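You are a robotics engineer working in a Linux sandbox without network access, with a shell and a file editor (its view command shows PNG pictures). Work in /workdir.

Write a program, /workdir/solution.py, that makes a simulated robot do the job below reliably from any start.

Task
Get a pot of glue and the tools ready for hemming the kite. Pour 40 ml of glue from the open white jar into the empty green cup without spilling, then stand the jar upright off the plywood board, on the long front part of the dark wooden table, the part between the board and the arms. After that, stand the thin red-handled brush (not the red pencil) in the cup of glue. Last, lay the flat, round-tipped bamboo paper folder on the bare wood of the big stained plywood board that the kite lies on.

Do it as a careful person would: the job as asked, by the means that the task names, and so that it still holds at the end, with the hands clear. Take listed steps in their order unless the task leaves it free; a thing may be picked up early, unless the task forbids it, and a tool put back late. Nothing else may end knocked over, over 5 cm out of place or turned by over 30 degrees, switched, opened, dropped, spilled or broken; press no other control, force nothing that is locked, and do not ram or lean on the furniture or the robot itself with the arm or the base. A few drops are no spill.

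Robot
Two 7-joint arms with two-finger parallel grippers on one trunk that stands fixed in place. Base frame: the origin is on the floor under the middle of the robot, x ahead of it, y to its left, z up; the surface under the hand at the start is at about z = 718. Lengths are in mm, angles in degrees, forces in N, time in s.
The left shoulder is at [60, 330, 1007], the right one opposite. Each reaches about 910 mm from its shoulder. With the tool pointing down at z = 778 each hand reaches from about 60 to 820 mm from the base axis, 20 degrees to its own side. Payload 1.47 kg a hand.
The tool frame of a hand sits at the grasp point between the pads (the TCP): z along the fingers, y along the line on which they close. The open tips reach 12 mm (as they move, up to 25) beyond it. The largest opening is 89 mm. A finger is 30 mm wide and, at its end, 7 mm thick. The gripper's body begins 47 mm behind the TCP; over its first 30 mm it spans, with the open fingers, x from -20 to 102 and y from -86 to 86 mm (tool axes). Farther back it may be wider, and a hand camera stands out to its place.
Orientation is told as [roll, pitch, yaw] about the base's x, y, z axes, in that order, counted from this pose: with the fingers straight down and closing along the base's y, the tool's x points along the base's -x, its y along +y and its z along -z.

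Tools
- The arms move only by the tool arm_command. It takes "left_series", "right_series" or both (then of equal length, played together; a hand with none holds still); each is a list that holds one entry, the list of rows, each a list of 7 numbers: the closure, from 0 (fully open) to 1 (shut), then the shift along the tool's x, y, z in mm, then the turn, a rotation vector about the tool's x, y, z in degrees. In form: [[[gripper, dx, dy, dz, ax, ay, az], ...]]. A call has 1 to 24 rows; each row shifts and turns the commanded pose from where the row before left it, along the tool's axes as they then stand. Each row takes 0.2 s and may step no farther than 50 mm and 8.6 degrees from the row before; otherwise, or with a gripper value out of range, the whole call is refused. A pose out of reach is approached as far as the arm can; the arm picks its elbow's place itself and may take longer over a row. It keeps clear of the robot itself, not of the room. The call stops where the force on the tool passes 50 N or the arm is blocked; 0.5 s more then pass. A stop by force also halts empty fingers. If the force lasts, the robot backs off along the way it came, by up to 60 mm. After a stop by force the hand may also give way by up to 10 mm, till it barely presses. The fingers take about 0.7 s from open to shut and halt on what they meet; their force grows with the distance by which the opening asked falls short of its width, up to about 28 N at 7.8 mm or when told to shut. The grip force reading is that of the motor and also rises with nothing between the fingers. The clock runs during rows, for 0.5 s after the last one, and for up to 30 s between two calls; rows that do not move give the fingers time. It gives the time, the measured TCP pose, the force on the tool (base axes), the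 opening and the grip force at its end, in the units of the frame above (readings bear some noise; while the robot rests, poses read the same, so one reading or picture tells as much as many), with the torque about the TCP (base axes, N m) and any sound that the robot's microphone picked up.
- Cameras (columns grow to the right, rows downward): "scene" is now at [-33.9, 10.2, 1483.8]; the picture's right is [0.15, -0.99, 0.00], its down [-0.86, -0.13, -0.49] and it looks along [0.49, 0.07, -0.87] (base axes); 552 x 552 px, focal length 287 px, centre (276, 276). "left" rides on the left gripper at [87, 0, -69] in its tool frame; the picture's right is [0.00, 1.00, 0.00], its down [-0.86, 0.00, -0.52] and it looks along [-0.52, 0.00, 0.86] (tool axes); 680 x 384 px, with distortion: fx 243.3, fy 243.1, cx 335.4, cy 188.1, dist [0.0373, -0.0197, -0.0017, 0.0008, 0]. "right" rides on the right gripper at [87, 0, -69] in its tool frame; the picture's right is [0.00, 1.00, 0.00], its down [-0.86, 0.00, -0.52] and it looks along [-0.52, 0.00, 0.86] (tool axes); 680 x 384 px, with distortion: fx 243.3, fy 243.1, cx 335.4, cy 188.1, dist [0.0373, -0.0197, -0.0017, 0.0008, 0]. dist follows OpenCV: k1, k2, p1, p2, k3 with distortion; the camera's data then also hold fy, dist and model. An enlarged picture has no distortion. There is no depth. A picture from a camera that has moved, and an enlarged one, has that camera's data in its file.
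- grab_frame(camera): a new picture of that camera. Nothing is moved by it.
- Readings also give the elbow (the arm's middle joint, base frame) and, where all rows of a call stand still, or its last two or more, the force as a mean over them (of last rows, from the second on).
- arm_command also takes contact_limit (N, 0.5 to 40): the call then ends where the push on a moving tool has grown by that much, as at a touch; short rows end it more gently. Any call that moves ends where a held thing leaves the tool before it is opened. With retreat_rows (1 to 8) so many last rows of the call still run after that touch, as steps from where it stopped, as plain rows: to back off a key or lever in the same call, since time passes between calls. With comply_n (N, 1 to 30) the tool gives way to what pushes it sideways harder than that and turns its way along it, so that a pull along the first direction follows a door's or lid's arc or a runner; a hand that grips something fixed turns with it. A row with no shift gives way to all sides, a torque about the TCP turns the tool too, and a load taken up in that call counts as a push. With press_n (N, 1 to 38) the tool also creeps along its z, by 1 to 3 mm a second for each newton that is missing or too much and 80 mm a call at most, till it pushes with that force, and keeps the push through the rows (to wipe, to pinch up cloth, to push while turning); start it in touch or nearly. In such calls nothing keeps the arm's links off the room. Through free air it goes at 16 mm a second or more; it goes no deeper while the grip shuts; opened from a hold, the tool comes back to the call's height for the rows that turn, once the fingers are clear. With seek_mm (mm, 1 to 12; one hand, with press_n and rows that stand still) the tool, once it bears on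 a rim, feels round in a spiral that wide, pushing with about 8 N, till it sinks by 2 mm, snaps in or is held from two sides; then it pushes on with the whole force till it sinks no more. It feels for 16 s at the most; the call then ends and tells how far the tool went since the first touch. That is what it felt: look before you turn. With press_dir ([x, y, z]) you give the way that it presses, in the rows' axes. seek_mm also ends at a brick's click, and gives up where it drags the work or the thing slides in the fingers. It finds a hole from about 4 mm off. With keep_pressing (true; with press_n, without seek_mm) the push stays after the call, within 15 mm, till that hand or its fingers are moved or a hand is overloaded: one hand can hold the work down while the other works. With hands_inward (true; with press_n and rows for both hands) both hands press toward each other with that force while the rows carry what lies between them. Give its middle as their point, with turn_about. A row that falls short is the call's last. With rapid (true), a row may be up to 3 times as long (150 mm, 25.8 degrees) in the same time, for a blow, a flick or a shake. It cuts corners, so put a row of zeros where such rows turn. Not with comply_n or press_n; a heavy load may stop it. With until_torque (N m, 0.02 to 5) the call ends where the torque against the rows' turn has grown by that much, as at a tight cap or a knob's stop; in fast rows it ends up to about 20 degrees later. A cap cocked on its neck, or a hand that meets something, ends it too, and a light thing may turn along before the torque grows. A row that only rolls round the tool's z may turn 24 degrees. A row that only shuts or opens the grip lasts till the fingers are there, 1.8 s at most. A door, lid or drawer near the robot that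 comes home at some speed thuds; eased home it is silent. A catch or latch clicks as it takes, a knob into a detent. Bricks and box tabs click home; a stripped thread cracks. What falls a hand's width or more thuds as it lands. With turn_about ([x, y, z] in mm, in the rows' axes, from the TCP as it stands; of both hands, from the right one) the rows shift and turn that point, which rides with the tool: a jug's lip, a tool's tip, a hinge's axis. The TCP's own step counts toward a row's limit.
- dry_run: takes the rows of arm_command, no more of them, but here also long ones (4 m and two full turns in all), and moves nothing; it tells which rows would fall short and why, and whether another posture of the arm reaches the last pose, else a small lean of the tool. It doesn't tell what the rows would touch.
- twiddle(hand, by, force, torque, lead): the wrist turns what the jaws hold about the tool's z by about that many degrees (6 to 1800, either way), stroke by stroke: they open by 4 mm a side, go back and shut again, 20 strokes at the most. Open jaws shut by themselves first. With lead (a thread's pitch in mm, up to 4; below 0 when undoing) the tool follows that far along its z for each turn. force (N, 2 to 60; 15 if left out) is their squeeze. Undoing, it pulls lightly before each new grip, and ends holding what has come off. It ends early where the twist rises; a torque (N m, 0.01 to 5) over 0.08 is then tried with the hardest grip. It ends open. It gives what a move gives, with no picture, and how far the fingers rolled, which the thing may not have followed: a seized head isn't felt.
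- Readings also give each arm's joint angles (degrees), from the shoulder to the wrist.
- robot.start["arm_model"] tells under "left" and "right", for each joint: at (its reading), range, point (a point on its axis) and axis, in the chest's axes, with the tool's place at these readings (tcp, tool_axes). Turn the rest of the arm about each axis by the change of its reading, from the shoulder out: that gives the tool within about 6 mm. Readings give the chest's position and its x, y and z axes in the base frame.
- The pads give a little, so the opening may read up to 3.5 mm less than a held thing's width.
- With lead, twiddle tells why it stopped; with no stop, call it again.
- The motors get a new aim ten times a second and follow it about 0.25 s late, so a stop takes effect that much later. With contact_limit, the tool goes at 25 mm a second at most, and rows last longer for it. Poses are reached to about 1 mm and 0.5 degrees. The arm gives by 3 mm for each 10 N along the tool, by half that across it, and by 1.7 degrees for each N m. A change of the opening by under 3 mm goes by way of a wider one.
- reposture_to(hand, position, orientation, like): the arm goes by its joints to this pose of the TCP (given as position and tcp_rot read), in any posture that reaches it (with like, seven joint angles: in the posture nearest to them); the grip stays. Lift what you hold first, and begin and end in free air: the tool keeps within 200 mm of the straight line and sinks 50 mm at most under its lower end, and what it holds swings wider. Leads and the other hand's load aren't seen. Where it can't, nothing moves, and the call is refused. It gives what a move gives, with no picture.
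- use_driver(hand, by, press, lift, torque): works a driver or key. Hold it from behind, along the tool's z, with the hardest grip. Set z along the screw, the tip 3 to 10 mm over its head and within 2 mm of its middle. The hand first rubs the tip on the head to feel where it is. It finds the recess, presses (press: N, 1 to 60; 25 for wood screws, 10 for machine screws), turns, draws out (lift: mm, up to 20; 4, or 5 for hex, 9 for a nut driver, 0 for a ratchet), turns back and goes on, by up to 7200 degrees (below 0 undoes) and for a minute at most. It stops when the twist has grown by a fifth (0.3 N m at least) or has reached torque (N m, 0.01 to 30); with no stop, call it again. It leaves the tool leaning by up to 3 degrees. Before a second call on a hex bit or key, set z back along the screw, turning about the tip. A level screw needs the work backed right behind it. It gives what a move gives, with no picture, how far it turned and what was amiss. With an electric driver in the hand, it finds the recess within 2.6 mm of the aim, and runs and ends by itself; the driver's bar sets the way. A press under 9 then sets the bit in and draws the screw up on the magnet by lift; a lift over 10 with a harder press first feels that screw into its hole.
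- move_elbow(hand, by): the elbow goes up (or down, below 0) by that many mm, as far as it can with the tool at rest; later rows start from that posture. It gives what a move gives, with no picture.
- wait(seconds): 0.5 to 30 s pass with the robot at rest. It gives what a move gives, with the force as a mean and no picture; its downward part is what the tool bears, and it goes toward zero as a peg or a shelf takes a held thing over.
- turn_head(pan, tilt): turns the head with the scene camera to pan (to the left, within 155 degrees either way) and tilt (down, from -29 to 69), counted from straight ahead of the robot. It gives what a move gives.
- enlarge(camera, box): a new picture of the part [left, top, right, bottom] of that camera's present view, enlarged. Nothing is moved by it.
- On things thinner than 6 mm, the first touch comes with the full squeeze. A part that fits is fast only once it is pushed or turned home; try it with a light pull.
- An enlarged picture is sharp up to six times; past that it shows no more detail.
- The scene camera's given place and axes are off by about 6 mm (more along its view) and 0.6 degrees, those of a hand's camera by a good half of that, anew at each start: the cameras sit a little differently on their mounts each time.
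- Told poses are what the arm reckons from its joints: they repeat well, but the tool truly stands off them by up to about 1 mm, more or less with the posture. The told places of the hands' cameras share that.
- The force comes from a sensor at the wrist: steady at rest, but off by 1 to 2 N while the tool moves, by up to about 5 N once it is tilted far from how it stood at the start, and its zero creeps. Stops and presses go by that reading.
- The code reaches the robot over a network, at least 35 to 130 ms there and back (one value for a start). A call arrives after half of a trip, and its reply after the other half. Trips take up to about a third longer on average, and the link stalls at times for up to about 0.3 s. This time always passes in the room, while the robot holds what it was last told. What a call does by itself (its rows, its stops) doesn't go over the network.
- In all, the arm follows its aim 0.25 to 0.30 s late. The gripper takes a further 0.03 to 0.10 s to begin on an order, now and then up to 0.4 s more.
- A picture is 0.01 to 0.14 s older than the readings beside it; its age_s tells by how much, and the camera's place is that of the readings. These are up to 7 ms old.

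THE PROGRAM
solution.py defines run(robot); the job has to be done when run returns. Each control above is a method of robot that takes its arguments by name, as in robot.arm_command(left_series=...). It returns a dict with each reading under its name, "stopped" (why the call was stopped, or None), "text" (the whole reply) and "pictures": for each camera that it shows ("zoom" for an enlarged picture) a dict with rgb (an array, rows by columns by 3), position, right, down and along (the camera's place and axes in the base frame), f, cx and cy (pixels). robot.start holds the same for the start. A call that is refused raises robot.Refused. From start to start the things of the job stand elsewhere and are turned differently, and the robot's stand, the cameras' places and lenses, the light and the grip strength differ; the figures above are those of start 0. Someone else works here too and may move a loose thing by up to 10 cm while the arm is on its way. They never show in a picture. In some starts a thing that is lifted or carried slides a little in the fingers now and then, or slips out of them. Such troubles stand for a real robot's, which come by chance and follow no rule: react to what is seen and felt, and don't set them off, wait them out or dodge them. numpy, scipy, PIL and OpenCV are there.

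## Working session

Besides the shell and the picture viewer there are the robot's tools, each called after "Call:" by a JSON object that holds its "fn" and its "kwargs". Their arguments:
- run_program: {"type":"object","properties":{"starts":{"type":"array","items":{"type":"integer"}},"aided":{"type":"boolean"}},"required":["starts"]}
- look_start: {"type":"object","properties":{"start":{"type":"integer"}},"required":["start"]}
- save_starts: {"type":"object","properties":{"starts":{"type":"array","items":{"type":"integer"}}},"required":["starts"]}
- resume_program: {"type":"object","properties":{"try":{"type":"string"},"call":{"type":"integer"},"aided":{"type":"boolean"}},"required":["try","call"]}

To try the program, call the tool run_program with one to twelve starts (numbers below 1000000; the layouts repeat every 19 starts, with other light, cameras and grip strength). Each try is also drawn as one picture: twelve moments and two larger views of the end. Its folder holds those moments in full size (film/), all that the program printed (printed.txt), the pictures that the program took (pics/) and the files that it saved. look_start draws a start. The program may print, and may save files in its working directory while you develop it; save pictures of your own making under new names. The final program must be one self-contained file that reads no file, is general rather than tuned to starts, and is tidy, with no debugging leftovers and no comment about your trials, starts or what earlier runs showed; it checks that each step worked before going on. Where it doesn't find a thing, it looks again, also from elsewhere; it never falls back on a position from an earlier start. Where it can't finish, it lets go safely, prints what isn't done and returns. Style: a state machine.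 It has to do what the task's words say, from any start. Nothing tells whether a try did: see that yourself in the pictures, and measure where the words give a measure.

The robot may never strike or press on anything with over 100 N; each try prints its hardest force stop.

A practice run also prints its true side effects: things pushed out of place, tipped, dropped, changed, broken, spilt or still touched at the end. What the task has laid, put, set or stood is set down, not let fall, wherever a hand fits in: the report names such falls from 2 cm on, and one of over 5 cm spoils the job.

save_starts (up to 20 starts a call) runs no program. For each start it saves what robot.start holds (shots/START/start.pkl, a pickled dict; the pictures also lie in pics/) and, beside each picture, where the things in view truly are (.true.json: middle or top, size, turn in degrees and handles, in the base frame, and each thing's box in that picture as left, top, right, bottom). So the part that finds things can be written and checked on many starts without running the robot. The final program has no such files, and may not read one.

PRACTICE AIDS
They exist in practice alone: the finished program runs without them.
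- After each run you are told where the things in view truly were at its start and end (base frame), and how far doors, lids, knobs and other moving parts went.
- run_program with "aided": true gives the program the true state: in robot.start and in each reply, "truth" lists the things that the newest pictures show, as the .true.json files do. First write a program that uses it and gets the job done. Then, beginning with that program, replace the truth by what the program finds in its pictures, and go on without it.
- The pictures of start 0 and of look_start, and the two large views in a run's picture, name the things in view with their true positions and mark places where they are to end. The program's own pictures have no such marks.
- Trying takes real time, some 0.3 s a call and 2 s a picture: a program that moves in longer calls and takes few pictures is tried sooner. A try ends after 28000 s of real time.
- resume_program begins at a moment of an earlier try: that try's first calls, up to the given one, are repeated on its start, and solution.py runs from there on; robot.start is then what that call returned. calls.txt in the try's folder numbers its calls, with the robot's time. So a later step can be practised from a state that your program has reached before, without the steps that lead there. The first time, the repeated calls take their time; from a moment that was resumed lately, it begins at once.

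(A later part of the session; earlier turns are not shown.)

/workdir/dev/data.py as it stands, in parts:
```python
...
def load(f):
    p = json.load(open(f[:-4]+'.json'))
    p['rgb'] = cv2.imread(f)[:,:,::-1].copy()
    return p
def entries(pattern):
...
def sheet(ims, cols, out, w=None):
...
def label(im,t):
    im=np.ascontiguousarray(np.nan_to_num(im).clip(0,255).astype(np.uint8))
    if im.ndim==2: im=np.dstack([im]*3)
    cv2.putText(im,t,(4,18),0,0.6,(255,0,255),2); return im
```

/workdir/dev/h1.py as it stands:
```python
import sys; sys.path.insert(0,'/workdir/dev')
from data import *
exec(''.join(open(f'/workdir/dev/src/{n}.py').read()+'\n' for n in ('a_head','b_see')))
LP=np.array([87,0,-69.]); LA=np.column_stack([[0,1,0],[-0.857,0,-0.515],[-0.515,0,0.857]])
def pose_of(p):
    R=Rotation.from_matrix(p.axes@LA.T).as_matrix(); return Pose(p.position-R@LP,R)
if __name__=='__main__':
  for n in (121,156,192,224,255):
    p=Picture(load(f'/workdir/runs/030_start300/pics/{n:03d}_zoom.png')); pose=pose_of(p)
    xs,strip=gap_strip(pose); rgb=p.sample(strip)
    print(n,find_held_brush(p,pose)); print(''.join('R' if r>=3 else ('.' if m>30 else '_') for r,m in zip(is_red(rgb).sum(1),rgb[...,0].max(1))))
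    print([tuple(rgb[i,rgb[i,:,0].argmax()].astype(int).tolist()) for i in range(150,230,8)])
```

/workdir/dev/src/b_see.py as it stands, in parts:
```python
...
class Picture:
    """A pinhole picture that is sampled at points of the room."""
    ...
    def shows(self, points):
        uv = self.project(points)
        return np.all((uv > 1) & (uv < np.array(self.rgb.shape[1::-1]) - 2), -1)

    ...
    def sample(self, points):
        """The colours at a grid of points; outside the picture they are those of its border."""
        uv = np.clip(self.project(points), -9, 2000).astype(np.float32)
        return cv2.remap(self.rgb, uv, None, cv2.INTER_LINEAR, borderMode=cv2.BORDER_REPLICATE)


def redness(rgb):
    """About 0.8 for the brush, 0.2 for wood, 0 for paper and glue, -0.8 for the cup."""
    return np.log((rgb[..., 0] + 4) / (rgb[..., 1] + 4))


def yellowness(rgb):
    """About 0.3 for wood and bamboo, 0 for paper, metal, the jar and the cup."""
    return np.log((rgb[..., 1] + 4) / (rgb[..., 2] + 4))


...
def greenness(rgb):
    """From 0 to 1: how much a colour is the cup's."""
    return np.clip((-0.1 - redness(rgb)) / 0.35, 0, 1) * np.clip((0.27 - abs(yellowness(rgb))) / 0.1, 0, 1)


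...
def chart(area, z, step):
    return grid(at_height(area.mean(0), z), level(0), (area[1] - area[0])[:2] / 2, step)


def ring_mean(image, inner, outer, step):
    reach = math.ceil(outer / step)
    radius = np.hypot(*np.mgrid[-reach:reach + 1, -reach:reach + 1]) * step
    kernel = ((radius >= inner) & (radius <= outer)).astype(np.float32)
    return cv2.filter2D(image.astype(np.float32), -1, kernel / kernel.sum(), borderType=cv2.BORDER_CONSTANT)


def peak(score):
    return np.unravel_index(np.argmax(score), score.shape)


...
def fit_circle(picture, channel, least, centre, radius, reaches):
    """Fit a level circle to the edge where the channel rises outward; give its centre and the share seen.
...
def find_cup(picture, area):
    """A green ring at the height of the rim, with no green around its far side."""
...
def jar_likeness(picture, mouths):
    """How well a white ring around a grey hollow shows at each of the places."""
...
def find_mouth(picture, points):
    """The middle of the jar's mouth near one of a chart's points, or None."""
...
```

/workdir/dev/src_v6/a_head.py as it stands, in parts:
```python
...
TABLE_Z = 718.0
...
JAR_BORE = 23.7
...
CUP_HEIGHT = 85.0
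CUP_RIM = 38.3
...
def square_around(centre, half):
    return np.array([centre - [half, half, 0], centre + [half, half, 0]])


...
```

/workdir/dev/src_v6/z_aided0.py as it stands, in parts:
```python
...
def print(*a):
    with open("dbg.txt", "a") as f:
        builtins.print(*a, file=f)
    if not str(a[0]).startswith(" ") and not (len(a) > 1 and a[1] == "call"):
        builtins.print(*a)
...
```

View /tmp/map.png

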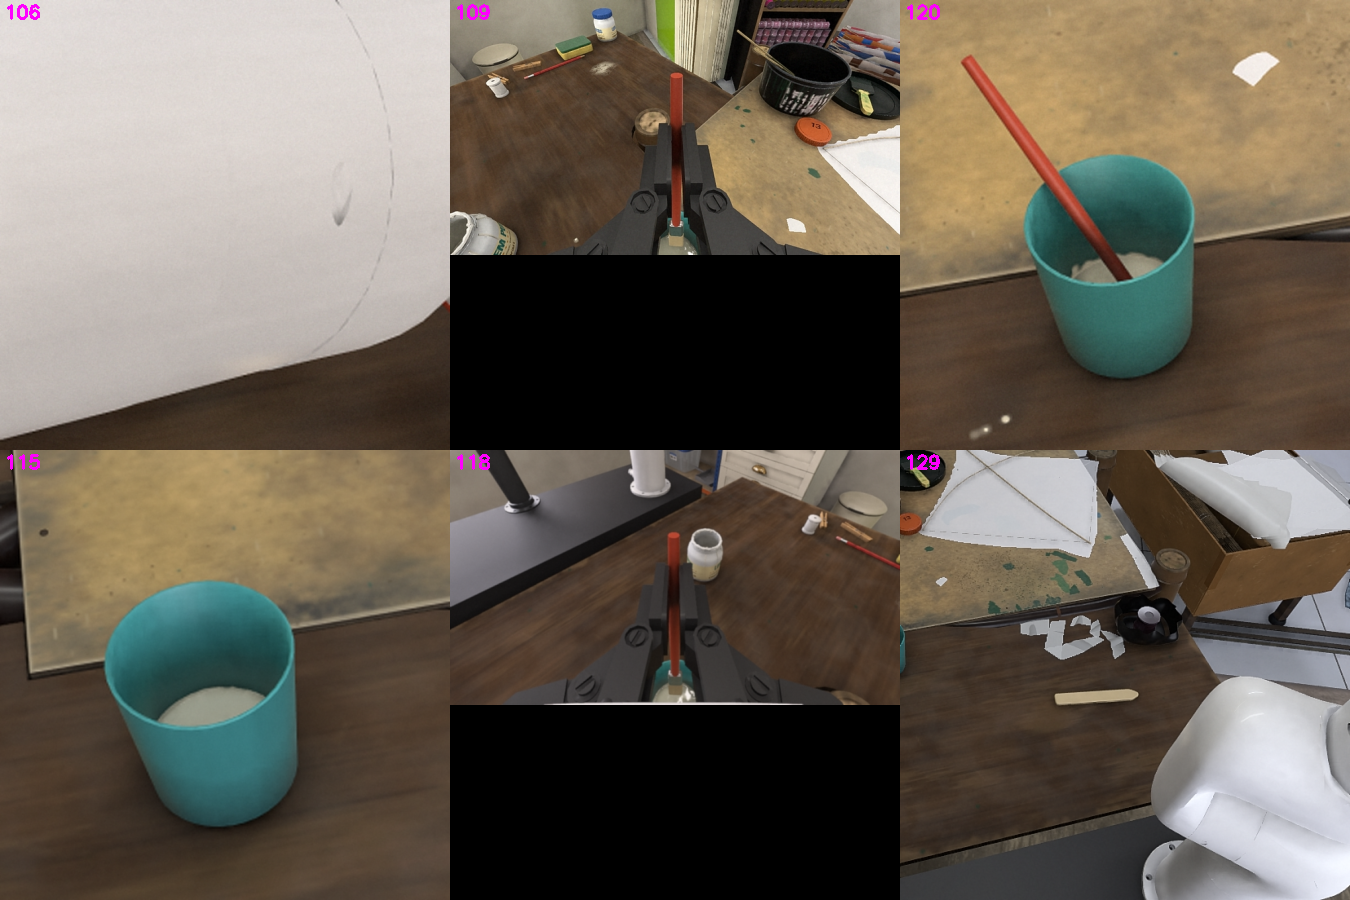

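```bash
cd /workdir; grep -n "None" runs/02[678]_*/dbg.txt | cut -c1-120; grep -c "head \[0. 0. 0.\]" runs/02[678]_*/dbg.txt | grep -v ":0"; python3 - <<'E'
import sys; sys.path.insert(0,'/workdir/dev')
from h1 import *
es=list(entries('028_start213'))
ims=[]
for e in es:
    if e['n'] in (115,126,128,130,131):
        p=Picture(load(e['file'])); print(e['n'],e.get('finds'))
        if e['n']==115:
            area=square_around(np.array([525.8,19.5,718]),70); print(find_cup(p,area))
        im=p.rgb; s=450/max(im.shape[:2]); im=cv2.resize(im,None,fx=s,fy=s,interpolation=cv2.INTER_AREA); ims.append(label(im,str(e['n'])))
sheet(ims,3,'/tmp/map.png')
E
```

```text
runs/026_start110/dbg.txt:9:   jar 20 ([50.8, 1.7, -25.9], 27) None
runs/026_start110/dbg.txt:12:   jar 23 ([53.6, 0.5, -19.5], 20) None
runs/026_start110/dbg.txt:13:   jar 26 ([53.4, 0.0, -20.0], 20) None
runs/026_start110/dbg.txt:16:   jar 31 ([52.0, -1.2, -19.4], 20) None
runs/026_start110/dbg.txt:18:   level 33 BRING_JAR tilt 62.0 true None ml 0.0 True hold [ 51.    0.  -20.6] 22.0
runs/026_start110/dbg.txt:20:   jar 36 ([51.0, -0.5, -19.1], 20) None
runs/026_start110/dbg.txt:21:   level 37 POUR tilt 78.5 true None ml 0.0 True hold [ 51.    0.  -20.6] 22.0
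runs/026_start110/dbg.txt:23:   jar 39 ([51.0, -1.0, -20.6], 22) None
runs/026_start110/dbg.txt:24:   level 40 POUR tilt 81.0 true None ml 0.0 True hold [ 51.    0.  -20.6] 22.0
runs/026_start110/dbg.txt:26:   jar 42 ([50.1, -0.5, -20.2], 22) None
runs/026_start110/dbg.txt:27:   level 43 POUR tilt 83.5 true None ml 0.0 True hold [ 51.    0.  -20.6] 22.0
runs/026_start110/dbg.txt:29:   jar 45 ([51.2, -1.2, -20.2], 22) None
runs/026_start110/dbg.txt:30:   level 46 POUR tilt 86.4 true None ml 0.0 True hold [ 51.    0.  -20.6] 22.0
runs/026_start110/dbg.txt:32:   jar 48 ([50.1, -1.7, -20.2], 22) None
runs/026_start110/dbg.txt:33:   level 49 POUR tilt 88.6 true None ml 0.0 True hold [ 51.    0.  -20.6] 22.0
runs/026_start110/dbg.txt:35:   jar 51 ([49.1, -1.2, -19.9], 22) None
runs/026_start110/dbg.txt:36:   level 52 POUR tilt 91.1 true None ml 0.0 True hold [ 51.    0.  -20.6] 22.0
runs/026_start110/dbg.txt:38:   jar 54 ([50.5, -0.7, -20.4], 22) None
runs/026_start110/dbg.txt:39:   level 55 POUR tilt 93.9 true None ml 14.0 True hold [ 51.    0.  -20.6] 22.0
runs/026_start110/dbg.txt:41:   jar 57 ([50.1, -1.2, -20.2], 22) None
runs/026_start110/dbg.txt:42:   level 58 POUR tilt 93.9 true None ml 24.3 True hold [ 51.    0.  -20.6] 22.0
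runs/026_start110/dbg.txt:44:   jar 60 ([49.8, -1.7, -19.6], 22) None
runs/026_start110/dbg.txt:45:   level 61 POUR tilt 93.9 true None ml 31.2 True hold [ 51.    0.  -20.6] 22.0
runs/026_start110/dbg.txt:47:   jar 63 ([49.3, -1.7, -19.4], 22) None
runs/026_start110/dbg.txt:48:   level 64 POUR tilt 93.5 true None ml 33.6 True hold [ 51.    0.  -20.6] 22.0
runs/026_start110/dbg.txt:50:   level 67 CHECK_LEVEL tilt 62.1 true None ml 43.5 True hold [ 51.    0.  -20.6] 22.0
runs/026_start110/dbg.txt:52:   jar 70 ([52.7, 0.0, -20.2], 21) None
runs/026_start110/dbg.txt:53:   jar 73 ([52.6, 1.0, -19.2], 20) None
runs/026_start111/dbg.txt:9:   jar 20 ([50.3, 0.5, -14.9], 16) None
runs/026_start111/dbg.txt:12:   jar 23 ([50.7, 0.5, -20.0], 22) None
runs/026_start111/dbg.txt:13:   jar 26 ([49.3, -0.5, -19.4], 22) None
runs/026_start111/dbg.txt:16:   jar 31 ([48.1, -1.7, -20.9], 24) None
runs/026_start111/dbg.txt:18:   level 33 BRING_JAR tilt 62.1 true None ml 0.0 True hold [ 51.    0.  -20.6] 22.0
runs/026_start111/dbg.txt:20:   jar 36 ([46.5, -1.2, -19.7], 23) None
runs/026_start111/dbg.txt:21:   level 37 POUR tilt 78.5 true None ml 0.0 True hold [ 51.    0.  -20.6] 22.0
runs/026_start111/dbg.txt:23:   jar 39 ([47.4, -0.7, -20.1], 23) None
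runs/026_start111/dbg.txt:24:   level 40 POUR tilt 81.0 true None ml 0.0 True hold [ 51.    0.  -20.6] 22.0
runs/026_start111/dbg.txt:26:   jar 42 ([47.7, -0.7, -20.7], 24) None
runs/026_start111/dbg.txt:27:   level 43 POUR tilt 83.4 true None ml 0.0 True hold [ 51.    0.  -20.6] 22.0
runs/026_start111/dbg.txt:29:   jar 45 ([46.1, -0.7, -20.5], 24) None
runs/026_start111/dbg.txt:30:   level 46 POUR tilt 86.2 true None ml 0.0 True hold [ 51.    0.  -20.6] 22.0
runs/026_start111/dbg.txt:32:   jar 48 ([46.5, -1.7, -19.7], 23) None
runs/026_start111/dbg.txt:33:   level 49 POUR tilt 88.7 true None ml 0.0 True hold [ 51.    0.  -20.6] 22.0
runs/026_start111/dbg.txt:35:   jar 51 ([46.0, -1.2, -20.9], 24) None
runs/026_start111/dbg.txt:36:   level 52 POUR tilt 91.2 true None ml 3.4 True hold [ 51.    0.  -20.6] 22.0
runs/026_start111/dbg.txt:38:   jar 54 ([47.2, -1.2, -20.5], 24) None
runs/026_start111/dbg.txt:39:   level 55 POUR tilt 93.9 true None ml 14.8 True hold [ 51.    0.  -20.6] 22.0
runs/026_start111/dbg.txt:41:   jar 57 ([46.0, -1.2, -19.5], 23) None
runs/026_start111/dbg.txt:42:   level 58 POUR tilt 93.8 true None ml 22.1 True hold [ 51.    0.  -20.6] 22.0
runs/026_start111/dbg.txt:44:   jar 60 ([46.9, -1.7, -19.9], 23) None
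runs/026_start111/dbg.txt:45:   level 61 POUR tilt 93.9 true None ml 27.4 True hold [ 51.    0.  -20.6] 22.0
runs/026_start111/dbg.txt:47:   jar 63 ([47.5, -1.2, -21.2], 24) None
runs/026_start111/dbg.txt:48:   level 64 POUR tilt 93.9 true None ml 29.9 True hold [ 51.    0.  -20.6] 22.0
runs/026_start111/dbg.txt:50:   level 67 CHECK_LEVEL tilt 61.7 true None ml 36.7 True hold [ 51.    0.  -20.6] 22.0
runs/026_start111/dbg.txt:52:   jar 70 ([50.7, -0.5, -20.0], 22) None
runs/026_start111/dbg.txt:53:   jar 73 ([43.1, -0.5, -21.0], 26) None
runs/026_start112/dbg.txt:9:   jar 20 ([52.5, 1.7, -22.3], 23) None
runs/026_start112/dbg.txt:12:   jar 23 ([51.0, 0.0, -20.6], 22) None
runs/026_start112/dbg.txt:13:   jar 26 ([50.5, 0.0, -20.4], 22) None
runs/026_start112/dbg.txt:16:   jar 31 ([48.6, -0.5, -21.1], 24) None
runs/026_start112/dbg.txt:18:   level 33 BRING_JAR tilt 61.7 true None ml 0.2 True hold [ 51.    0.  -20.6] 22.0
runs/026_start112/dbg.txt:20:   jar 36 ([48.9, -0.5, -21.8], 24) None
runs/026_start112/dbg.txt:21:   level 37 POUR tilt 78.5 true None ml 0.0 True hold [ 51.    0.  -20.6] 22.0
runs/026_start112/dbg.txt:23:   jar 39 ([47.7, -1.0, -20.7], 24) None
runs/026_start112/dbg.txt:24:   level 40 POUR tilt 81.0 true None ml 0.0 True hold [ 51.    0.  -20.6] 22.0
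runs/026_start112/dbg.txt:26:   jar 42 ([48.0, -0.5, -21.4], 24) None
runs/026_start112/dbg.txt:27:   level 43 POUR tilt 83.6 true None ml 0.0 True hold [ 51.    0.  -20.6] 22.0
runs/026_start112/dbg.txt:29:   jar 45 ([48.4, -0.5, -21.6], 24) None
runs/026_start112/dbg.txt:30:   level 46 POUR tilt 86.2 true None ml 0.0 True hold [ 51.    0.  -20.6] 22.0
runs/026_start112/dbg.txt:32:   jar 48 ([48.0, -0.5, -21.4], 24) None
runs/026_start112/dbg.txt:33:   level 49 POUR tilt 88.5 true None ml 0.0 True hold [ 51.    0.  -20.6] 22.0
runs/026_start112/dbg.txt:35:   jar 51 ([46.6, -0.5, -20.7], 24) None
runs/026_start112/dbg.txt:36:   level 52 POUR tilt 91.4 true None ml 0.0 True hold [ 51.    0.  -20.6] 22.0
runs/026_start112/dbg.txt:38:   jar 54 ([48.0, -0.5, -21.4], 24) None
runs/026_start112/dbg.txt:39:   level 55 POUR tilt 94.0 true None ml 0.0 True hold [ 51.    0.  -20.6] 22.0
runs/026_start112/dbg.txt:41:   jar 57 ([47.7, -0.5, -20.7], 24) None
runs/026_start112/dbg.txt:42:   level 58 POUR tilt 93.6 true None ml 0.6 True hold [ 51.    0.  -20.6] 22.0
runs/026_start112/dbg.txt:44:   jar 60 ([48.1, -0.5, -20.9], 24) None
runs/026_start112/dbg.txt:45:   level 61 POUR tilt 94.0 true None ml 6.7 True hold [ 51.    0.  -20.6] 22.0
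runs/026_start112/dbg.txt:47:   jar 63 ([48.0, -0.5, -21.4], 24) None
runs/026_start112/dbg.txt:48:   level 64 POUR tilt 94.0 true None ml 12.5 True hold [ 51.    0.  -20.6] 22.0
runs/026_start112/dbg.txt:50:   jar 66 ([48.0, -0.5, -21.4], 24) None
runs/026_start112/dbg.txt:51:   level 67 POUR tilt 93.3 true None ml 29.3 True hold [ 51.    0.  -20.6] 22.0
runs/026_start112/dbg.txt:53:   jar 69 ([47.5, -1.0, -21.2], 24) None
runs/026_start112/dbg.txt:54:   level 70 POUR tilt 93.6 true None ml 30.7 True hold [ 51.    0.  -20.6] 22.0
runs/026_start112/dbg.txt:56:   jar 72 ([48.0, 0.0, -21.4], 24) None
runs/026_start112/dbg.txt:57:   level 73 POUR tilt 94.1 true None ml 37.2 True hold [ 51.    0.  -20.6] 22.0
runs/026_start112/dbg.txt:59:   level 76 CHECK_LEVEL tilt 62.1 true None ml 43.3 True hold [ 51.    0.  -20.6] 22.0
runs/026_start112/dbg.txt:61:   jar 79 ([50.1, 1.0, -20.2], 22) None
runs/026_start112/dbg.txt:62:   jar 82 ([50.9, 0.0, -19.5], 21) None
runs/026_start113/dbg.txt:9:   jar 20 ([51.7, 0.2, -27.5], 28) None
runs/026_start113/dbg.txt:12:   jar 23 ([53.2, 0.7, -20.4], 21) None
runs/026_start113/dbg.txt:13:   jar 26 ([53.2, 1.0, -20.4], 21) None
runs/026_start113/dbg.txt:16:   jar 31 ([51.2, 0.0, -20.2], 22) None
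runs/026_start113/dbg.txt:18:   level 33 BRING_JAR tilt 61.8 true None ml 0.0 True hold [ 51.    0.  -20.6] 22.0
runs/026_start113/dbg.txt:20:   jar 36 ([50.9, 0.0, -19.5], 21) None
runs/026_start113/dbg.txt:21:   level 37 POUR tilt 78.6 true None ml 0.0 True hold [ 51.    0.  -20.6] 22.0
runs/026_start113/dbg.txt:23:   jar 39 ([50.5, 0.0, -20.4], 22) None
runs/026_start113/dbg.txt:24:   level 40 POUR tilt 81.2 true None ml 0.0 True hold [ 51.    0.  -20.6] 22.0
runs/026_start113/dbg.txt:26:   jar 42 ([49.6, 0.0, -20.0], 22) None
runs/026_start113/dbg.txt:27:   level 43 POUR tilt 83.4 true None ml 0.0 True hold [ 51.    0.  -20.6] 22.0
runs/026_start113/dbg.txt:29:   jar 45 ([49.6, 0.5, -20.0], 22) None
runs/026_start113/dbg.txt:30:   level 46 POUR tilt 86.1 true None ml 0.0 True hold [ 51.    0.  -20.6] 22.0
runs/026_start113/dbg.txt:32:   jar 48 ([49.9, 0.0, -20.7], 22) None
runs/026_start113/dbg.txt:33:   level 49 POUR tilt 88.8 true None ml 0.0 True hold [ 51.    0.  -20.6] 22.0
runs/026_start113/dbg.txt:35:   jar 51 ([51.5, 0.5, -20.8], 22) None
runs/026_start113/dbg.txt:36:   level 52 POUR tilt 91.1 true None ml 0.0 True hold [ 51.    0.  -20.6] 22.0
runs/026_start113/dbg.txt:38:   jar 54 ([49.4, 0.5, -20.5], 22) None
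runs/026_start113/dbg.txt:39:   level 55 POUR tilt 93.9 true None ml 3.1 True hold [ 51.    0.  -20.6] 22.0
runs/026_start113/dbg.txt:41:   jar 57 ([49.0, 0.5, -20.3], 22) None
runs/026_start113/dbg.txt:42:   level 58 POUR tilt 93.5 true None ml 11.2 True hold [ 51.    0.  -20.6] 22.0
runs/026_start113/dbg.txt:44:   jar 60 ([49.1, -0.5, -19.9], 22) None
runs/026_start113/dbg.txt:45:   level 61 POUR tilt 94.0 true None ml 24.7 True hold [ 51.    0.  -20.6] 22.0
runs/026_start113/dbg.txt:47:   jar 63 ([49.9, 0.0, -20.7], 22) None
runs/026_start113/dbg.txt:48:   level 64 POUR tilt 94.0 true None ml 29.1 True hold [ 51.    0.  -20.6] 22.0
runs/026_start113/dbg.txt:50:   jar 66 ([49.6, -0.5, -20.0], 22) None
runs/026_start113/dbg.txt:51:   level 67 POUR tilt 94.0 true None ml 37.8 True hold [ 51.    0.  -20.6] 22.0
runs/026_start113/dbg.txt:53:   jar 69 ([50.8, 0.5, -21.0], 22) None
runs/026_start113/dbg.txt:54:   level 70 POUR tilt 93.3 true None ml 28.2 True hold [ 51.    0.  -20.6] 22.0
runs/026_start113/dbg.txt:56:   level 73 CHECK_LEVEL tilt 62.3 true None ml 43.7 True hold [ 51.    0.  -20.6] 22.0
runs/026_start113/dbg.txt:58:   jar 76 ([53.7, 0.5, -20.6], 21) None
runs/026_start113/dbg.txt:59:   jar 79 ([53.2, 0.5, -20.4], 21) None
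runs/026_start114/dbg.txt:9:   jar 20 ([50.4, -1.7, -20.9], 22) None
runs/026_start114/dbg.txt:12:   jar 23 ([52.2, -0.5, -21.6], 22) None
runs/026_start114/dbg.txt:13:   jar 26 ([51.0, -1.0, -20.6], 22) None
runs/026_start114/dbg.txt:16:   jar 31 ([50.1, -1.0, -20.2], 22) None
runs/026_start114/dbg.txt:18:   level 33 BRING_JAR tilt 61.8 true None ml 0.0 True hold [ 51.    0.  -20.6] 22.0
runs/026_start114/dbg.txt:20:   jar 36 ([49.8, -1.2, -22.2], 24) None
runs/026_start114/dbg.txt:21:   level 37 POUR tilt 78.2 true None ml 0.1 True hold [ 51.    0.  -20.6] 22.0
runs/026_start114/dbg.txt:23:   jar 39 ([48.3, -1.2, -20.5], 23) None
runs/026_start114/dbg.txt:24:   level 40 POUR tilt 81.3 true None ml 0.0 True hold [ 51.    0.  -20.6] 22.0
runs/026_start114/dbg.txt:26:   jar 42 ([49.2, -1.2, -20.9], 23) None
runs/026_start114/dbg.txt:27:   level 43 POUR tilt 83.5 true None ml 7.2 True hold [ 51.    0.  -20.6] 22.0
runs/026_start114/dbg.txt:29:   jar 45 ([49.2, -1.2, -20.9], 23) None
runs/026_start114/dbg.txt:30:   level 46 POUR tilt 86.1 true None ml 7.4 True hold [ 51.    0.  -20.6] 22.0
runs/026_start114/dbg.txt:32:   jar 48 ([48.8, -1.2, -20.7], 23) None
runs/026_start114/dbg.txt:33:   level 49 POUR tilt 88.7 true None ml 13.6 True hold [ 51.    0.  -20.6] 22.0
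runs/026_start114/dbg.txt:35:   jar 51 ([48.8, -1.2, -20.7], 23) None
runs/026_start114/dbg.txt:36:   level 52 POUR tilt 91.4 true None ml 18.2 True hold [ 51.    0.  -20.6] 22.0
runs/026_start114/dbg.txt:38:   jar 54 ([49.9, -1.7, -20.7], 22) None
runs/026_start114/dbg.txt:39:   level 55 POUR tilt 93.7 true None ml 26.7 True hold [ 51.    0.  -20.6] 22.0
runs/026_start114/dbg.txt:41:   jar 57 ([50.4, -2.2, -20.9], 22) None
runs/026_start114/dbg.txt:42:   level 58 POUR tilt 93.7 true None ml 30.4 True hold [ 51.    0.  -20.6] 22.0
runs/026_start114/dbg.txt:44:   jar 60 ([48.7, -2.2, -19.7], 22) None
runs/026_start114/dbg.txt:45:   level 61 POUR tilt 94.0 true None ml 31.7 True hold [ 51.    0.  -20.6] 22.0
runs/026_start114/dbg.txt:47:   jar 63 ([48.2, -2.2, -19.5], 22) None
runs/026_start114/dbg.txt:48:   level 64 POUR tilt 93.7 true None ml 37.7 True hold [ 51.    0.  -20.6] 22.0
runs/026_start114/dbg.txt:50:   jar 66 ([48.7, -2.9, -19.7], 22) None
runs/026_start114/dbg.txt:51:   level 67 POUR tilt 93.7 true None ml 38.5 True hold [ 51.    0.  -20.6] 22.0
runs/026_start114/dbg.txt:53:   jar 69 ([50.2, -1.7, -21.3], 23) None
runs/026_start114/dbg.txt:54:   level 70 POUR tilt 93.7 true None ml 38.2 True hold [ 51.    0.  -20.6] 22.0
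runs/026_start114/dbg.txt:56:   jar 72 ([50.2, -1.7, -21.3], 23) None
runs/026_start114/dbg.txt:57:   level 73 POUR tilt 94.0 true None ml 39.3 True hold [ 51.    0.  -20.6] 22.0
runs/026_start114/dbg.txt:59:   level 76 CHECK_LEVEL tilt 62.3 true None ml 39.2 True hold [ 51.    0.  -20.6] 22.0
runs/026_start114/dbg.txt:61:   jar 79 ([52.2, -0.7, -21.6], 22) None
runs/026_start114/dbg.txt:62:   jar 82 ([50.8, -1.0, -21.0], 22) None
runs/026_start114/dbg.txt:67:   glimpse 94 brush None
runs/026_start115/dbg.txt:9:   jar 20 ([51.2, 1.7, -26.1], 27) None
runs/026_start115/dbg.txt:12:   jar 23 ([52.6, -0.5, -20.7], 22) None
runs/026_start115/dbg.txt:13:   jar 26 ([52.3, 0.0, -20.1], 21) None
runs/026_start115/dbg.txt:16:   jar 31 ([50.8, 0.0, -21.0], 22) None
runs/026_start115/dbg.txt:18:   level 33 BRING_JAR tilt 62.1 true None ml 0.0 True hold [ 51.    0.  -20.6] 22.0
runs/026_start115/dbg.txt:20:   jar 36 ([50.0, 0.5, -21.7], 24) None
runs/026_start115/dbg.txt:21:   level 37 POUR tilt 78.2 true None ml 0.0 True hold [ 51.    0.  -20.6] 22.0
runs/026_start115/dbg.txt:23:   jar 39 ([49.7, 0.5, -21.1], 23) None
runs/026_start115/dbg.txt:24:   level 40 POUR tilt 81.3 true None ml 0.0 True hold [ 51.    0.  -20.6] 22.0
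runs/026_start115/dbg.txt:26:   jar 42 ([48.8, -1.0, -20.7], 23) None
runs/026_start115/dbg.txt:27:   level 43 POUR tilt 83.7 true None ml 0.0 True hold [ 51.    0.  -20.6] 22.0
runs/026_start115/dbg.txt:29:   jar 45 ([49.0, -1.0, -20.3], 22) None
runs/026_start115/dbg.txt:30:   level 46 POUR tilt 85.9 true None ml 7.1 True hold [ 51.    0.  -20.6] 22.0
runs/026_start115/dbg.txt:32:   jar 48 ([49.5, 0.5, -29.2], 30) None
runs/026_start115/dbg.txt:33:   level 49 POUR tilt 84.2 true None ml 7.1 True hold [ 49.5   0.5 -29.2] 26.5
runs/026_start115/dbg.txt:35:   jar 51 ([48.1, -0.5, -20.9], 24) None
runs/026_start115/dbg.txt:36:   level 52 POUR tilt 95.0 true None ml 11.2 True hold [ 48.1  -0.5 -20.9] 22.6
< truncated lines 175-1002 >
....0
runs/028_start218/dbg.txt:50:   jar 66 ([48.2, -1.7, -19.5], 22) None
runs/028_start218/dbg.txt:51:   level 67 POUR tilt 93.9 true None ml 31.9 True hold [ 51.    0.  -20.6] 22.0
runs/028_start218/dbg.txt:53:   jar 69 ([48.0, -1.7, -19.9], 22) None
runs/028_start218/dbg.txt:54:   level 70 POUR tilt 93.9 true None ml 36.0 True hold [ 51.    0.  -20.6] 22.0
runs/028_start218/dbg.txt:56:   level 73 CHECK_LEVEL tilt 61.9 true None ml 46.0 True hold [ 51.    0.  -20.6] 22.0
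runs/028_start218/dbg.txt:58:   jar 76 ([52.1, -0.5, -20.5], 22) None
runs/028_start218/dbg.txt:59:   jar 79 ([51.0, -1.0, -20.6], 22) None
runs/028_start219/dbg.txt:9:   jar 20 ([55.2, 0.0, -22.3], 22) None
runs/028_start219/dbg.txt:12:   jar 23 ([50.4, 0.5, -20.9], 22) None
runs/028_start219/dbg.txt:13:   jar 26 ([50.4, 0.5, -20.9], 22) None
runs/028_start219/dbg.txt:16:   jar 31 ([49.8, 0.0, -19.6], 22) None
runs/028_start219/dbg.txt:18:   level 33 BRING_JAR tilt 61.6 true None ml 0.0 True hold [ 51.    0.  -20.6] 22.0
runs/028_start219/dbg.txt:20:   jar 36 ([48.8, 0.0, -20.7], 23) None
runs/028_start219/dbg.txt:21:   level 37 POUR tilt 78.4 true None ml 0.0 True hold [ 51.    0.  -20.6] 22.0
runs/028_start219/dbg.txt:23:   jar 39 ([49.2, 0.0, -20.9], 23) None
runs/028_start219/dbg.txt:24:   level 40 POUR tilt 81.3 true None ml 1.0 True hold [ 51.    0.  -20.6] 22.0
runs/028_start219/dbg.txt:26:   jar 42 ([48.7, 0.5, -19.7], 22) None
runs/028_start219/dbg.txt:27:   level 43 POUR tilt 83.6 true None ml 0.9 True hold [ 51.    0.  -20.6] 22.0
runs/028_start219/dbg.txt:29:   jar 45 ([48.6, 0.0, -21.1], 24) None
runs/028_start219/dbg.txt:30:   level 46 POUR tilt 85.9 true None ml 1.6 True hold [ 51.    0.  -20.6] 22.0
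runs/028_start219/dbg.txt:32:   jar 48 ([47.1, -1.2, -19.5], 22) None
runs/028_start219/dbg.txt:33:   level 49 POUR tilt 89.0 true None ml 1.6 False hold [ 51.    0.  -20.6] 22.0
runs/028_start219/dbg.txt:35:   jar 51 ([48.1, 0.0, -20.9], 24) None
runs/028_start219/dbg.txt:36:   level 52 POUR tilt 90.9 true None ml 0.0 True hold [ 51.    0.  -20.6] 22.0
runs/028_start219/dbg.txt:38:   jar 54 ([48.0, -1.5, -19.9], 22) None
runs/028_start219/dbg.txt:39:   level 55 POUR tilt 94.1 true None ml 5.3 True hold [ 51.    0.  -20.6] 22.0
runs/028_start219/dbg.txt:41:   jar 57 ([47.5, 0.0, -21.2], 24) None
runs/028_start219/dbg.txt:42:   level 58 POUR tilt 93.7 true None ml 16.1 True hold [ 51.    0.  -20.6] 22.0
runs/028_start219/dbg.txt:44:   jar 60 ([49.3, -1.0, -22.0], 24) None
runs/028_start219/dbg.txt:45:   level 61 POUR tilt 93.7 true None ml 21.5 True hold [ 51.    0.  -20.6] 22.0
runs/028_start219/dbg.txt:47:   jar 63 ([49.0, -0.2, -20.3], 22) None
runs/028_start219/dbg.txt:48:   level 64 POUR tilt 93.8 true None ml 27.6 True hold [ 51.    0.  -20.6] 22.0
runs/028_start219/dbg.txt:50:   jar 66 ([48.5, -0.5, -20.1], 22) None
runs/028_start219/dbg.txt:51:   level 67 POUR tilt 93.7 true None ml 37.3 True hold [ 51.    0.  -20.6] 22.0
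runs/028_start219/dbg.txt:53:   level 70 CHECK_LEVEL tilt 62.2 true None ml 40.9 True hold [ 51.    0.  -20.6] 22.0
runs/028_start219/dbg.txt:55:   jar 73 ([50.4, 0.0, -20.9], 22) None
runs/028_start219/dbg.txt:56:   jar 76 ([50.8, 0.5, -21.0], 22) None
runs/028_start219/dbg.txt:61:   glimpse 88 brush None
runs/028_start220/dbg.txt:9:   jar 20 ([54.5, -2.9, -19.8], 20) None
runs/028_start220/dbg.txt:12:   jar 23 ([50.0, -0.5, -21.7], 24) None
runs/028_start220/dbg.txt:13:   jar 26 ([49.8, -1.2, -22.2], 24) None
runs/028_start220/dbg.txt:16:   jar 31 ([47.6, -1.0, -23.2], 26) None
runs/028_start220/dbg.txt:18:   level 33 BRING_JAR tilt 62.0 true None ml 0.0 True hold [ 51.    0.  -20.6] 22.0
runs/028_start220/dbg.txt:20:   jar 36 ([48.2, -1.2, -22.0], 24) None
runs/028_start220/dbg.txt:21:   level 37 POUR tilt 78.4 true None ml 0.0 True hold [ 51.    0.  -20.6] 22.0
runs/028_start220/dbg.txt:23:   jar 39 ([47.8, -1.0, -22.8], 26) None
runs/028_start220/dbg.txt:24:   level 40 POUR tilt 81.0 true None ml 0.0 True hold [ 51.    0.  -20.6] 22.0
runs/028_start220/dbg.txt:26:   jar 42 ([46.3, -1.7, -22.6], 26) None
runs/028_start220/dbg.txt:27:   level 43 POUR tilt 83.5 true None ml 0.0 True hold [ 51.    0.  -20.6] 22.0
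runs/028_start220/dbg.txt:29:   jar 45 ([46.0, -2.2, -22.0], 26) None
runs/028_start220/dbg.txt:30:   level 46 POUR tilt 86.3 true None ml 0.0 False hold [ 51.    0.  -20.6] 22.0
runs/028_start220/dbg.txt:32:   jar 48 ([47.6, -1.2, -23.2], 26) None
runs/028_start220/dbg.txt:33:   level 49 POUR tilt 88.5 true None ml 0.0 True hold [ 51.    0.  -20.6] 22.0
runs/028_start220/dbg.txt:35:   jar 51 ([44.9, -2.7, -21.9], 26) None
runs/028_start220/dbg.txt:36:   level 52 POUR tilt 91.2 true None ml 0.0 True hold [ 51.    0.  -20.6] 22.0
runs/028_start220/dbg.txt:38:   jar 54 ([47.6, -1.2, -22.2], 25) None
runs/028_start220/dbg.txt:39:   level 55 POUR tilt 94.0 true None ml 0.0 True hold [ 51.    0.  -20.6] 22.0
runs/028_start220/dbg.txt:41:   jar 57 ([47.2, -1.2, -23.0], 26) None
runs/028_start220/dbg.txt:42:   level 58 POUR tilt 93.8 true None ml 3.2 True hold [ 51.    0.  -20.6] 22.0
runs/028_start220/dbg.txt:44:   jar 60 ([45.8, -1.7, -21.3], 25) None
runs/028_start220/dbg.txt:45:   level 61 POUR tilt 93.7 true None ml 8.5 True hold [ 51.    0.  -20.6] 22.0
runs/028_start220/dbg.txt:47:   jar 63 ([46.0, -1.7, -22.0], 26) None
runs/028_start220/dbg.txt:48:   level 64 POUR tilt 94.0 true None ml 22.2 True hold [ 51.    0.  -20.6] 22.0
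runs/028_start220/dbg.txt:50:   jar 66 ([46.9, -1.2, -22.4], 26) None
runs/028_start220/dbg.txt:51:   level 67 POUR tilt 93.7 true None ml 26.3 True hold [ 51.    0.  -20.6] 22.0
runs/028_start220/dbg.txt:53:   jar 69 ([46.4, -1.2, -21.1], 24) None
runs/028_start220/dbg.txt:54:   level 70 POUR tilt 93.9 true None ml 36.6 True hold [ 51.    0.  -20.6] 22.0
runs/028_start220/dbg.txt:56:   jar 72 ([47.6, -1.2, -22.2], 25) None
runs/028_start220/dbg.txt:57:   level 73 POUR tilt 93.7 true None ml 42.2 True hold [ 51.    0.  -20.6] 22.0
runs/028_start220/dbg.txt:59:   level 76 CHECK_LEVEL tilt 62.1 true None ml 44.8 True hold [ 51.    0.  -20.6] 22.0
runs/028_start220/dbg.txt:61:   jar 79 ([49.8, -1.0, -22.2], 24) None
runs/028_start220/dbg.txt:62:   jar 82 ([48.7, 0.0, -22.2], 24) None
runs/028_start221/dbg.txt:9:   jar 20 ([49.2, -4.6, -18.4], 20) None
runs/028_start221/dbg.txt:12:   jar 23 ([50.1, 1.2, -20.2], 22) None
runs/028_start221/dbg.txt:13:   jar 26 ([49.6, -0.5, -18.6], 20) None
runs/028_start221/dbg.txt:16:   jar 31 ([48.3, 0.0, -20.5], 23) None
runs/028_start221/dbg.txt:18:   level 33 BRING_JAR tilt 62.0 true None ml 0.0 True hold [ 51.    0.  -20.6] 22.0
runs/028_start221/dbg.txt:20:   jar 36 ([47.7, -1.0, -19.3], 22) None
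runs/028_start221/dbg.txt:21:   level 37 POUR tilt 78.6 true None ml 0.5 True hold [ 51.    0.  -20.6] 22.0
runs/028_start221/dbg.txt:23:   jar 39 ([48.0, -0.5, -19.9], 22) None
runs/028_start221/dbg.txt:24:   level 40 POUR tilt 80.8 true None ml 1.4 True hold [ 51.    0.  -20.6] 22.0
runs/028_start221/dbg.txt:26:   jar 42 ([47.0, -0.5, -20.9], 24) None
runs/028_start221/dbg.txt:27:   level 43 POUR tilt 83.8 true None ml 2.9 True hold [ 51.    0.  -20.6] 22.0
runs/028_start221/dbg.txt:29:   jar 45 ([48.5, -1.2, -20.1], 22) None
runs/028_start221/dbg.txt:30:   level 46 POUR tilt 86.0 true None ml 3.1 True hold [ 51.    0.  -20.6] 22.0
runs/028_start221/dbg.txt:32:   jar 48 ([49.2, 0.5, -20.9], 23) None
runs/028_start221/dbg.txt:33:   level 49 POUR tilt 88.6 true None ml 3.1 True hold [ 51.    0.  -20.6] 22.0
runs/028_start221/dbg.txt:35:   jar 51 ([45.9, -0.7, -19.9], 24) None
runs/028_start221/dbg.txt:36:   level 52 POUR tilt 91.5 true None ml 2.1 True hold [ 51.    0.  -20.6] 22.0
runs/028_start221/dbg.txt:38:   jar 54 ([44.8, -1.2, -19.9], 24) None
runs/028_start221/dbg.txt:39:   level 55 POUR tilt 93.7 true None ml 23.6 True hold [ 51.    0.  -20.6] 22.0
runs/028_start221/dbg.txt:41:   jar 57 ([48.0, -0.2, -19.9], 22) None
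runs/028_start221/dbg.txt:42:   level 58 POUR tilt 93.7 true None ml 27.4 True hold [ 51.    0.  -20.6] 22.0
runs/028_start221/dbg.txt:44:   jar 60 ([46.0, -1.2, -19.5], 23) None
runs/028_start221/dbg.txt:45:   level 61 POUR tilt 93.7 true None ml 34.1 True hold [ 51.    0.  -20.6] 22.0
runs/028_start221/dbg.txt:47:   jar 63 ([45.7, -1.2, -18.9], 22) None
runs/028_start221/dbg.txt:48:   level 64 POUR tilt 93.7 true None ml 36.9 True hold [ 51.    0.  -20.6] 22.0
runs/028_start221/dbg.txt:50:   jar 66 ([48.0, -0.7, -19.9], 22) None
runs/028_start221/dbg.txt:51:   level 67 POUR tilt 93.7 true None ml 38.2 True hold [ 51.    0.  -20.6] 22.0
runs/028_start221/dbg.txt:53:   level 70 CHECK_LEVEL tilt 62.6 true None ml 42.1 True hold [ 51.    0.  -20.6] 22.0
runs/028_start221/dbg.txt:55:   jar 73 ([50.7, 0.5, -20.0], 22) None
runs/028_start221/dbg.txt:56:   jar 76 ([49.4, 0.0, -20.5], 22) None
runs/028_start222/dbg.txt:9:   jar 20 ([55.8, 0.0, -22.0], 22) None
runs/028_start222/dbg.txt:12:   jar 23 ([51.3, 0.0, -21.2], 22) None
runs/028_start222/dbg.txt:13:   jar 26 ([51.5, -1.0, -21.9], 23) None
runs/028_start222/dbg.txt:16:   jar 31 ([50.2, -1.5, -22.4], 24) None
runs/028_start222/dbg.txt:18:   level 33 BRING_JAR tilt 62.2 true None ml 0.0 True hold [ 51.    0.  -20.6] 22.0
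runs/028_start222/dbg.txt:20:   jar 36 ([49.3, -1.7, -22.0], 24) None
runs/028_start222/dbg.txt:21:   level 37 POUR tilt 78.5 true None ml 0.0 True hold [ 51.    0.  -20.6] 22.0
runs/028_start222/dbg.txt:23:   jar 39 ([50.2, -1.2, -22.4], 24) None
runs/028_start222/dbg.txt:24:   level 40 POUR tilt 81.0 true None ml 0.0 True hold [ 51.    0.  -20.6] 22.0
runs/028_start222/dbg.txt:26:   jar 42 ([48.9, -1.7, -21.8], 24) None
runs/028_start222/dbg.txt:27:   level 43 POUR tilt 83.7 true None ml 0.0 False hold [ 51.    0.  -20.6] 22.0
runs/028_start222/dbg.txt:29:   jar 45 ([49.5, -1.7, -21.5], 24) None
runs/028_start222/dbg.txt:30:   level 46 POUR tilt 86.0 true None ml 0.0 True hold [ 51.    0.  -20.6] 22.0
runs/028_start222/dbg.txt:32:   jar 48 ([49.6, -1.7, -22.6], 24) None
runs/028_start222/dbg.txt:33:   level 49 POUR tilt 88.9 true None ml 5.6 True hold [ 51.    0.  -20.6] 22.0
runs/028_start222/dbg.txt:35:   jar 51 ([49.1, -1.2, -22.4], 24) None
runs/028_start222/dbg.txt:36:   level 52 POUR tilt 90.9 true None ml 7.2 True hold [ 51.    0.  -20.6] 22.0
runs/028_start222/dbg.txt:38:   jar 54 ([49.1, -1.2, -22.4], 24) None
runs/028_start222/dbg.txt:39:   level 55 POUR tilt 94.1 true None ml 15.7 True hold [ 51.    0.  -20.6] 22.0
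runs/028_start222/dbg.txt:41:   jar 57 ([50.0, -1.2, -22.8], 24) None
runs/028_start222/dbg.txt:42:   level 58 POUR tilt 93.8 true None ml 20.0 True hold [ 51.    0.  -20.6] 22.0
runs/028_start222/dbg.txt:44:   jar 60 ([48.9, -1.7, -21.8], 24) None
runs/028_start222/dbg.txt:45:   level 61 POUR tilt 93.8 true None ml 28.9 True hold [ 51.    0.  -20.6] 22.0
runs/028_start222/dbg.txt:47:   jar 63 ([48.9, -1.7, -21.8], 24) None
runs/028_start222/dbg.txt:48:   level 64 POUR tilt 93.4 true None ml 28.5 True hold [ 51.    0.  -20.6] 22.0
runs/028_start222/dbg.txt:50:   level 67 CHECK_LEVEL tilt 62.1 true None ml 42.3 True hold [ 51.    0.  -20.6] 22.0
runs/028_start222/dbg.txt:52:   jar 70 ([51.5, -1.2, -21.9], 23) None
runs/028_start222/dbg.txt:53:   jar 73 ([50.6, 0.5, -21.5], 23) None
runs/028_start223/dbg.txt:9:   jar 20 ([54.8, 1.0, -23.2], 23) None
runs/028_start223/dbg.txt:12:   jar 23 ([52.1, -0.5, -20.5], 22) None
runs/028_start223/dbg.txt:13:   jar 26 ([51.2, -0.2, -20.2], 22) None
runs/028_start223/dbg.txt:16:   jar 31 ([50.5, -1.0, -20.4], 22) None
runs/028_start223/dbg.txt:18:   level 33 BRING_JAR tilt 61.9 true None ml 0.0 True hold [ 51.    0.  -20.6] 22.0
runs/028_start223/dbg.txt:20:   jar 36 ([48.8, -0.7, -20.7], 23) None
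runs/028_start223/dbg.txt:21:   level 37 POUR tilt 78.6 true None ml 0.0 True hold [ 51.    0.  -20.6] 22.0
runs/028_start223/dbg.txt:23:   jar 39 ([48.6, -0.7, -21.1], 24) None
runs/028_start223/dbg.txt:24:   level 40 POUR tilt 81.2 true None ml 0.0 True hold [ 51.    0.  -20.6] 22.0
runs/028_start223/dbg.txt:26:   jar 42 ([49.4, -0.5, -20.5], 22) None
runs/028_start223/dbg.txt:27:   level 43 POUR tilt 83.7 true None ml 0.0 True hold [ 51.    0.  -20.6] 22.0
runs/028_start223/dbg.txt:29:   jar 45 ([48.6, -0.5, -21.1], 24) None
runs/028_start223/dbg.txt:30:   level 46 POUR tilt 86.0 true None ml 0.0 True hold [ 51.    0.  -20.6] 22.0
runs/028_start223/dbg.txt:32:   jar 48 ([50.2, -1.0, -21.3], 23) None
runs/028_start223/dbg.txt:33:   level 49 POUR tilt 88.6 true None ml 0.0 True hold [ 51.    0.  -20.6] 22.0
runs/028_start223/dbg.txt:35:   jar 51 ([50.2, -0.7, -21.3], 23) None
runs/028_start223/dbg.txt:36:   level 52 POUR tilt 91.4 true None ml 0.1 True hold [ 51.    0.  -20.6] 22.0
runs/028_start223/dbg.txt:38:   jar 54 ([48.1, -0.7, -20.9], 24) None
runs/028_start223/dbg.txt:39:   level 55 POUR tilt 93.8 true None ml 0.0 True hold [ 51.    0.  -20.6] 22.0
runs/028_start223/dbg.txt:41:   jar 57 ([48.1, -0.7, -20.9], 24) None
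runs/028_start223/dbg.txt:42:   level 58 POUR tilt 93.8 true None ml 2.0 True hold [ 51.    0.  -20.6] 22.0
runs/028_start223/dbg.txt:44:   jar 60 ([49.5, -1.7, -21.5], 24) None
runs/028_start223/dbg.txt:45:   level 61 POUR tilt 93.9 true None ml 11.0 True hold [ 51.    0.  -20.6] 22.0
runs/028_start223/dbg.txt:47:   jar 63 ([48.1, -1.2, -20.9], 24) None
runs/028_start223/dbg.txt:48:   level 64 POUR tilt 93.6 true None ml 23.5 True hold [ 51.    0.  -20.6] 22.0
runs/028_start223/dbg.txt:50:   jar 66 ([48.1, -0.7, -20.9], 24) None
runs/028_start223/dbg.txt:51:   level 67 POUR tilt 93.9 true None ml 37.5 True hold [ 51.    0.  -20.6] 22.0
runs/028_start223/dbg.txt:53:   jar 69 ([50.0, -1.0, -21.7], 24) None
runs/028_start223/dbg.txt:54:   level 70 POUR tilt 93.9 true None ml 40.0 True hold [ 51.    0.  -20.6] 22.0
runs/028_start223/dbg.txt:56:   jar 72 ([50.0, -1.2, -21.7], 24) None
runs/028_start223/dbg.txt:57:   level 73 POUR tilt 93.7 true None ml 39.1 True hold [ 51.    0.  -20.6] 22.0
runs/028_start223/dbg.txt:59:   level 76 CHECK_LEVEL tilt 61.9 true None ml 43.5 True hold [ 51.    0.  -20.6] 22.0
runs/028_start223/dbg.txt:61:   jar 79 ([52.3, -0.5, -20.1], 21) None
runs/028_start223/dbg.txt:62:   jar 82 ([51.3, -1.0, -19.7], 21) None
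runs/028_start223/dbg.txt:93:   glimpse 158 folder None
runs/028_start223/dbg.txt:100:   glimpse 175 folder None
runs/028_start223/dbg.txt:110:   glimpse 224 folder None
runs/026_start110/dbg.txt:1
runs/028_start213/dbg.txt:1
115 None
None
126 [['cup', [[195.0, -640.0, 718.0], [960.0, 380.0, 718.0]], [512.2225535539512, 28.80309357433491, 718.0]]]
128 [['jar', [[244.4572630171441, 103.25332023103701, 719.0], [504.4572630171441, 363.25332023103704, 719.0]], None]]
130 [['jar', [[195.0, -232.0, 718.0], [654.0, 380.0, 718.0]], [373.5679865230005, 232.9838796260613, 719.0]]]
131 [['folder', [[195.0, -640.0, 718.0], [960.0, 380.0, 718.0]], [360.3502407573928, -321.9559651597494, 725.0]]]
```

```bash
cd /workdir; grep "glimpse.*None" runs/02[678]_*/dbg.txt | cut -c1-80; python3 - <<'E'
import sys; sys.path.insert(0,'/workdir/dev')
from h1 import *
import h1
es=list(entries('028_start213'))
for e in es:
    if e['n']==115:
        p=Picture(load(e['file'])); area=square_around(np.array([525.8,19.5,718]),70)
        points = chart(area, TABLE_Z + CUP_HEIGHT, 2)
        green = greenness(p.sample(points)) * p.shows(points)
        score = ring_mean(green, 31, 36, 2) - 0.6 * ring_mean(green, 41, 47, 2)
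        b=peak(score); print(score[b],points[b], p.f, p.rgb.shape)
        for reaches in ((9,),(9,5),(9,5,3)): print(fit_circle(p, lambda rgb: -greenness(rgb), 0.35, points[b], CUP_RIM, reaches))
        ims=[p.sample(chart(area,803,0.5)), greenness(p.sample(chart(area,803,0.5)))*255]
    if e['n']==128:
        p=Picture(load(e['file'])); area=np.array(e['finds'][0][1])
        for off in (0,-7,7,-14,14): print(off,find_mouth(p,chart(area,811+off,2)))
        points=chart(area,811,2); rgb = p.sample(points)
        white = (rgb[..., 2] > 95) & (yellowness(rgb) < 0.17) & (abs(redness(rgb)) < 0.17) & p.shows(points)
        mouths = points[ring_mean(white, 23, 29, 2) > 0.6]; s=jar_likeness(p,mouths); print(s.max(),mouths[s.argmax()],[fit_circle(p, paleness, 0.12, mouths[s.argmax()], JAR_BORE, r) for r in ((5,),(5,3))])
        ims.append(p.sample(chart(square_around(mouths[s.argmax()],70),811,0.5)))
sheet(ims,3,'/tmp/map.png')
E
```

```text
runs/026_start114/dbg.txt:   glimpse 94 brush None
runs/026_start116/dbg.txt:   glimpse 85 brush None
runs/026_start118/dbg.txt:   glimpse 104 brush None
runs/026_start118/dbg.txt:   glimpse 124 brush None
runs/026_start118/dbg.txt:   glimpse 159 jar None
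runs/026_start127/dbg.txt:   glimpse 133 brush None
runs/026_start127/dbg.txt:   glimpse 164 brush None
runs/026_start127/dbg.txt:   glimpse 195 brush None
runs/027_start202/dbg.txt:   glimpse 88 brush None
runs/027_start207/dbg.txt:   glimpse 96 brush None
runs/027_start211/dbg.txt:   glimpse 94 brush None
runs/028_start213/dbg.txt:   glimpse 90 jar None
runs/028_start213/dbg.txt:   glimpse 93 brush None
runs/028_start213/dbg.txt:   glimpse 128 jar None
runs/028_start213/dbg.txt:   glimpse 159 jar None
runs/028_start214/dbg.txt:   glimpse 88 brush None
runs/028_start217/dbg.txt:   glimpse 91 brush None
runs/028_start217/dbg.txt:   glimpse 110 jar None
runs/028_start217/dbg.txt:   glimpse 113 brush None
runs/028_start219/dbg.txt:   glimpse 88 brush None
runs/028_start223/dbg.txt:   glimpse 158 folder None
runs/028_start223/dbg.txt:   glimpse 175 folder None
runs/028_start223/dbg.txt:   glimpse 224 folder None
0.73148793 [491.8  25.5 803. ] 2536.1 (552, 552, 3)
(array([516.71942833,  28.2109963 , 772.49838645]), np.float64(0.17777777777777778))
(array([527.08063637,  29.06185143, 758.69577668]), np.float64(0.2))
(array([532.81424015,  29.57148835, 749.401634  ]), np.float64(0.17777777777777778))
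0 None
-7 None
7 None
-14 [433.66212349 270.4977713  699.03648902]
14 [365.90212995 227.84037132 823.90284836]
0.48346326 [368.45726302 231.25332023 811.        ] [(array([429.47743915, 268.16774299, 706.24896773]), np.float64(0.0)), (array([442.31035416, 275.2672431 , 684.10341161]), np.float64(0.0))]
```

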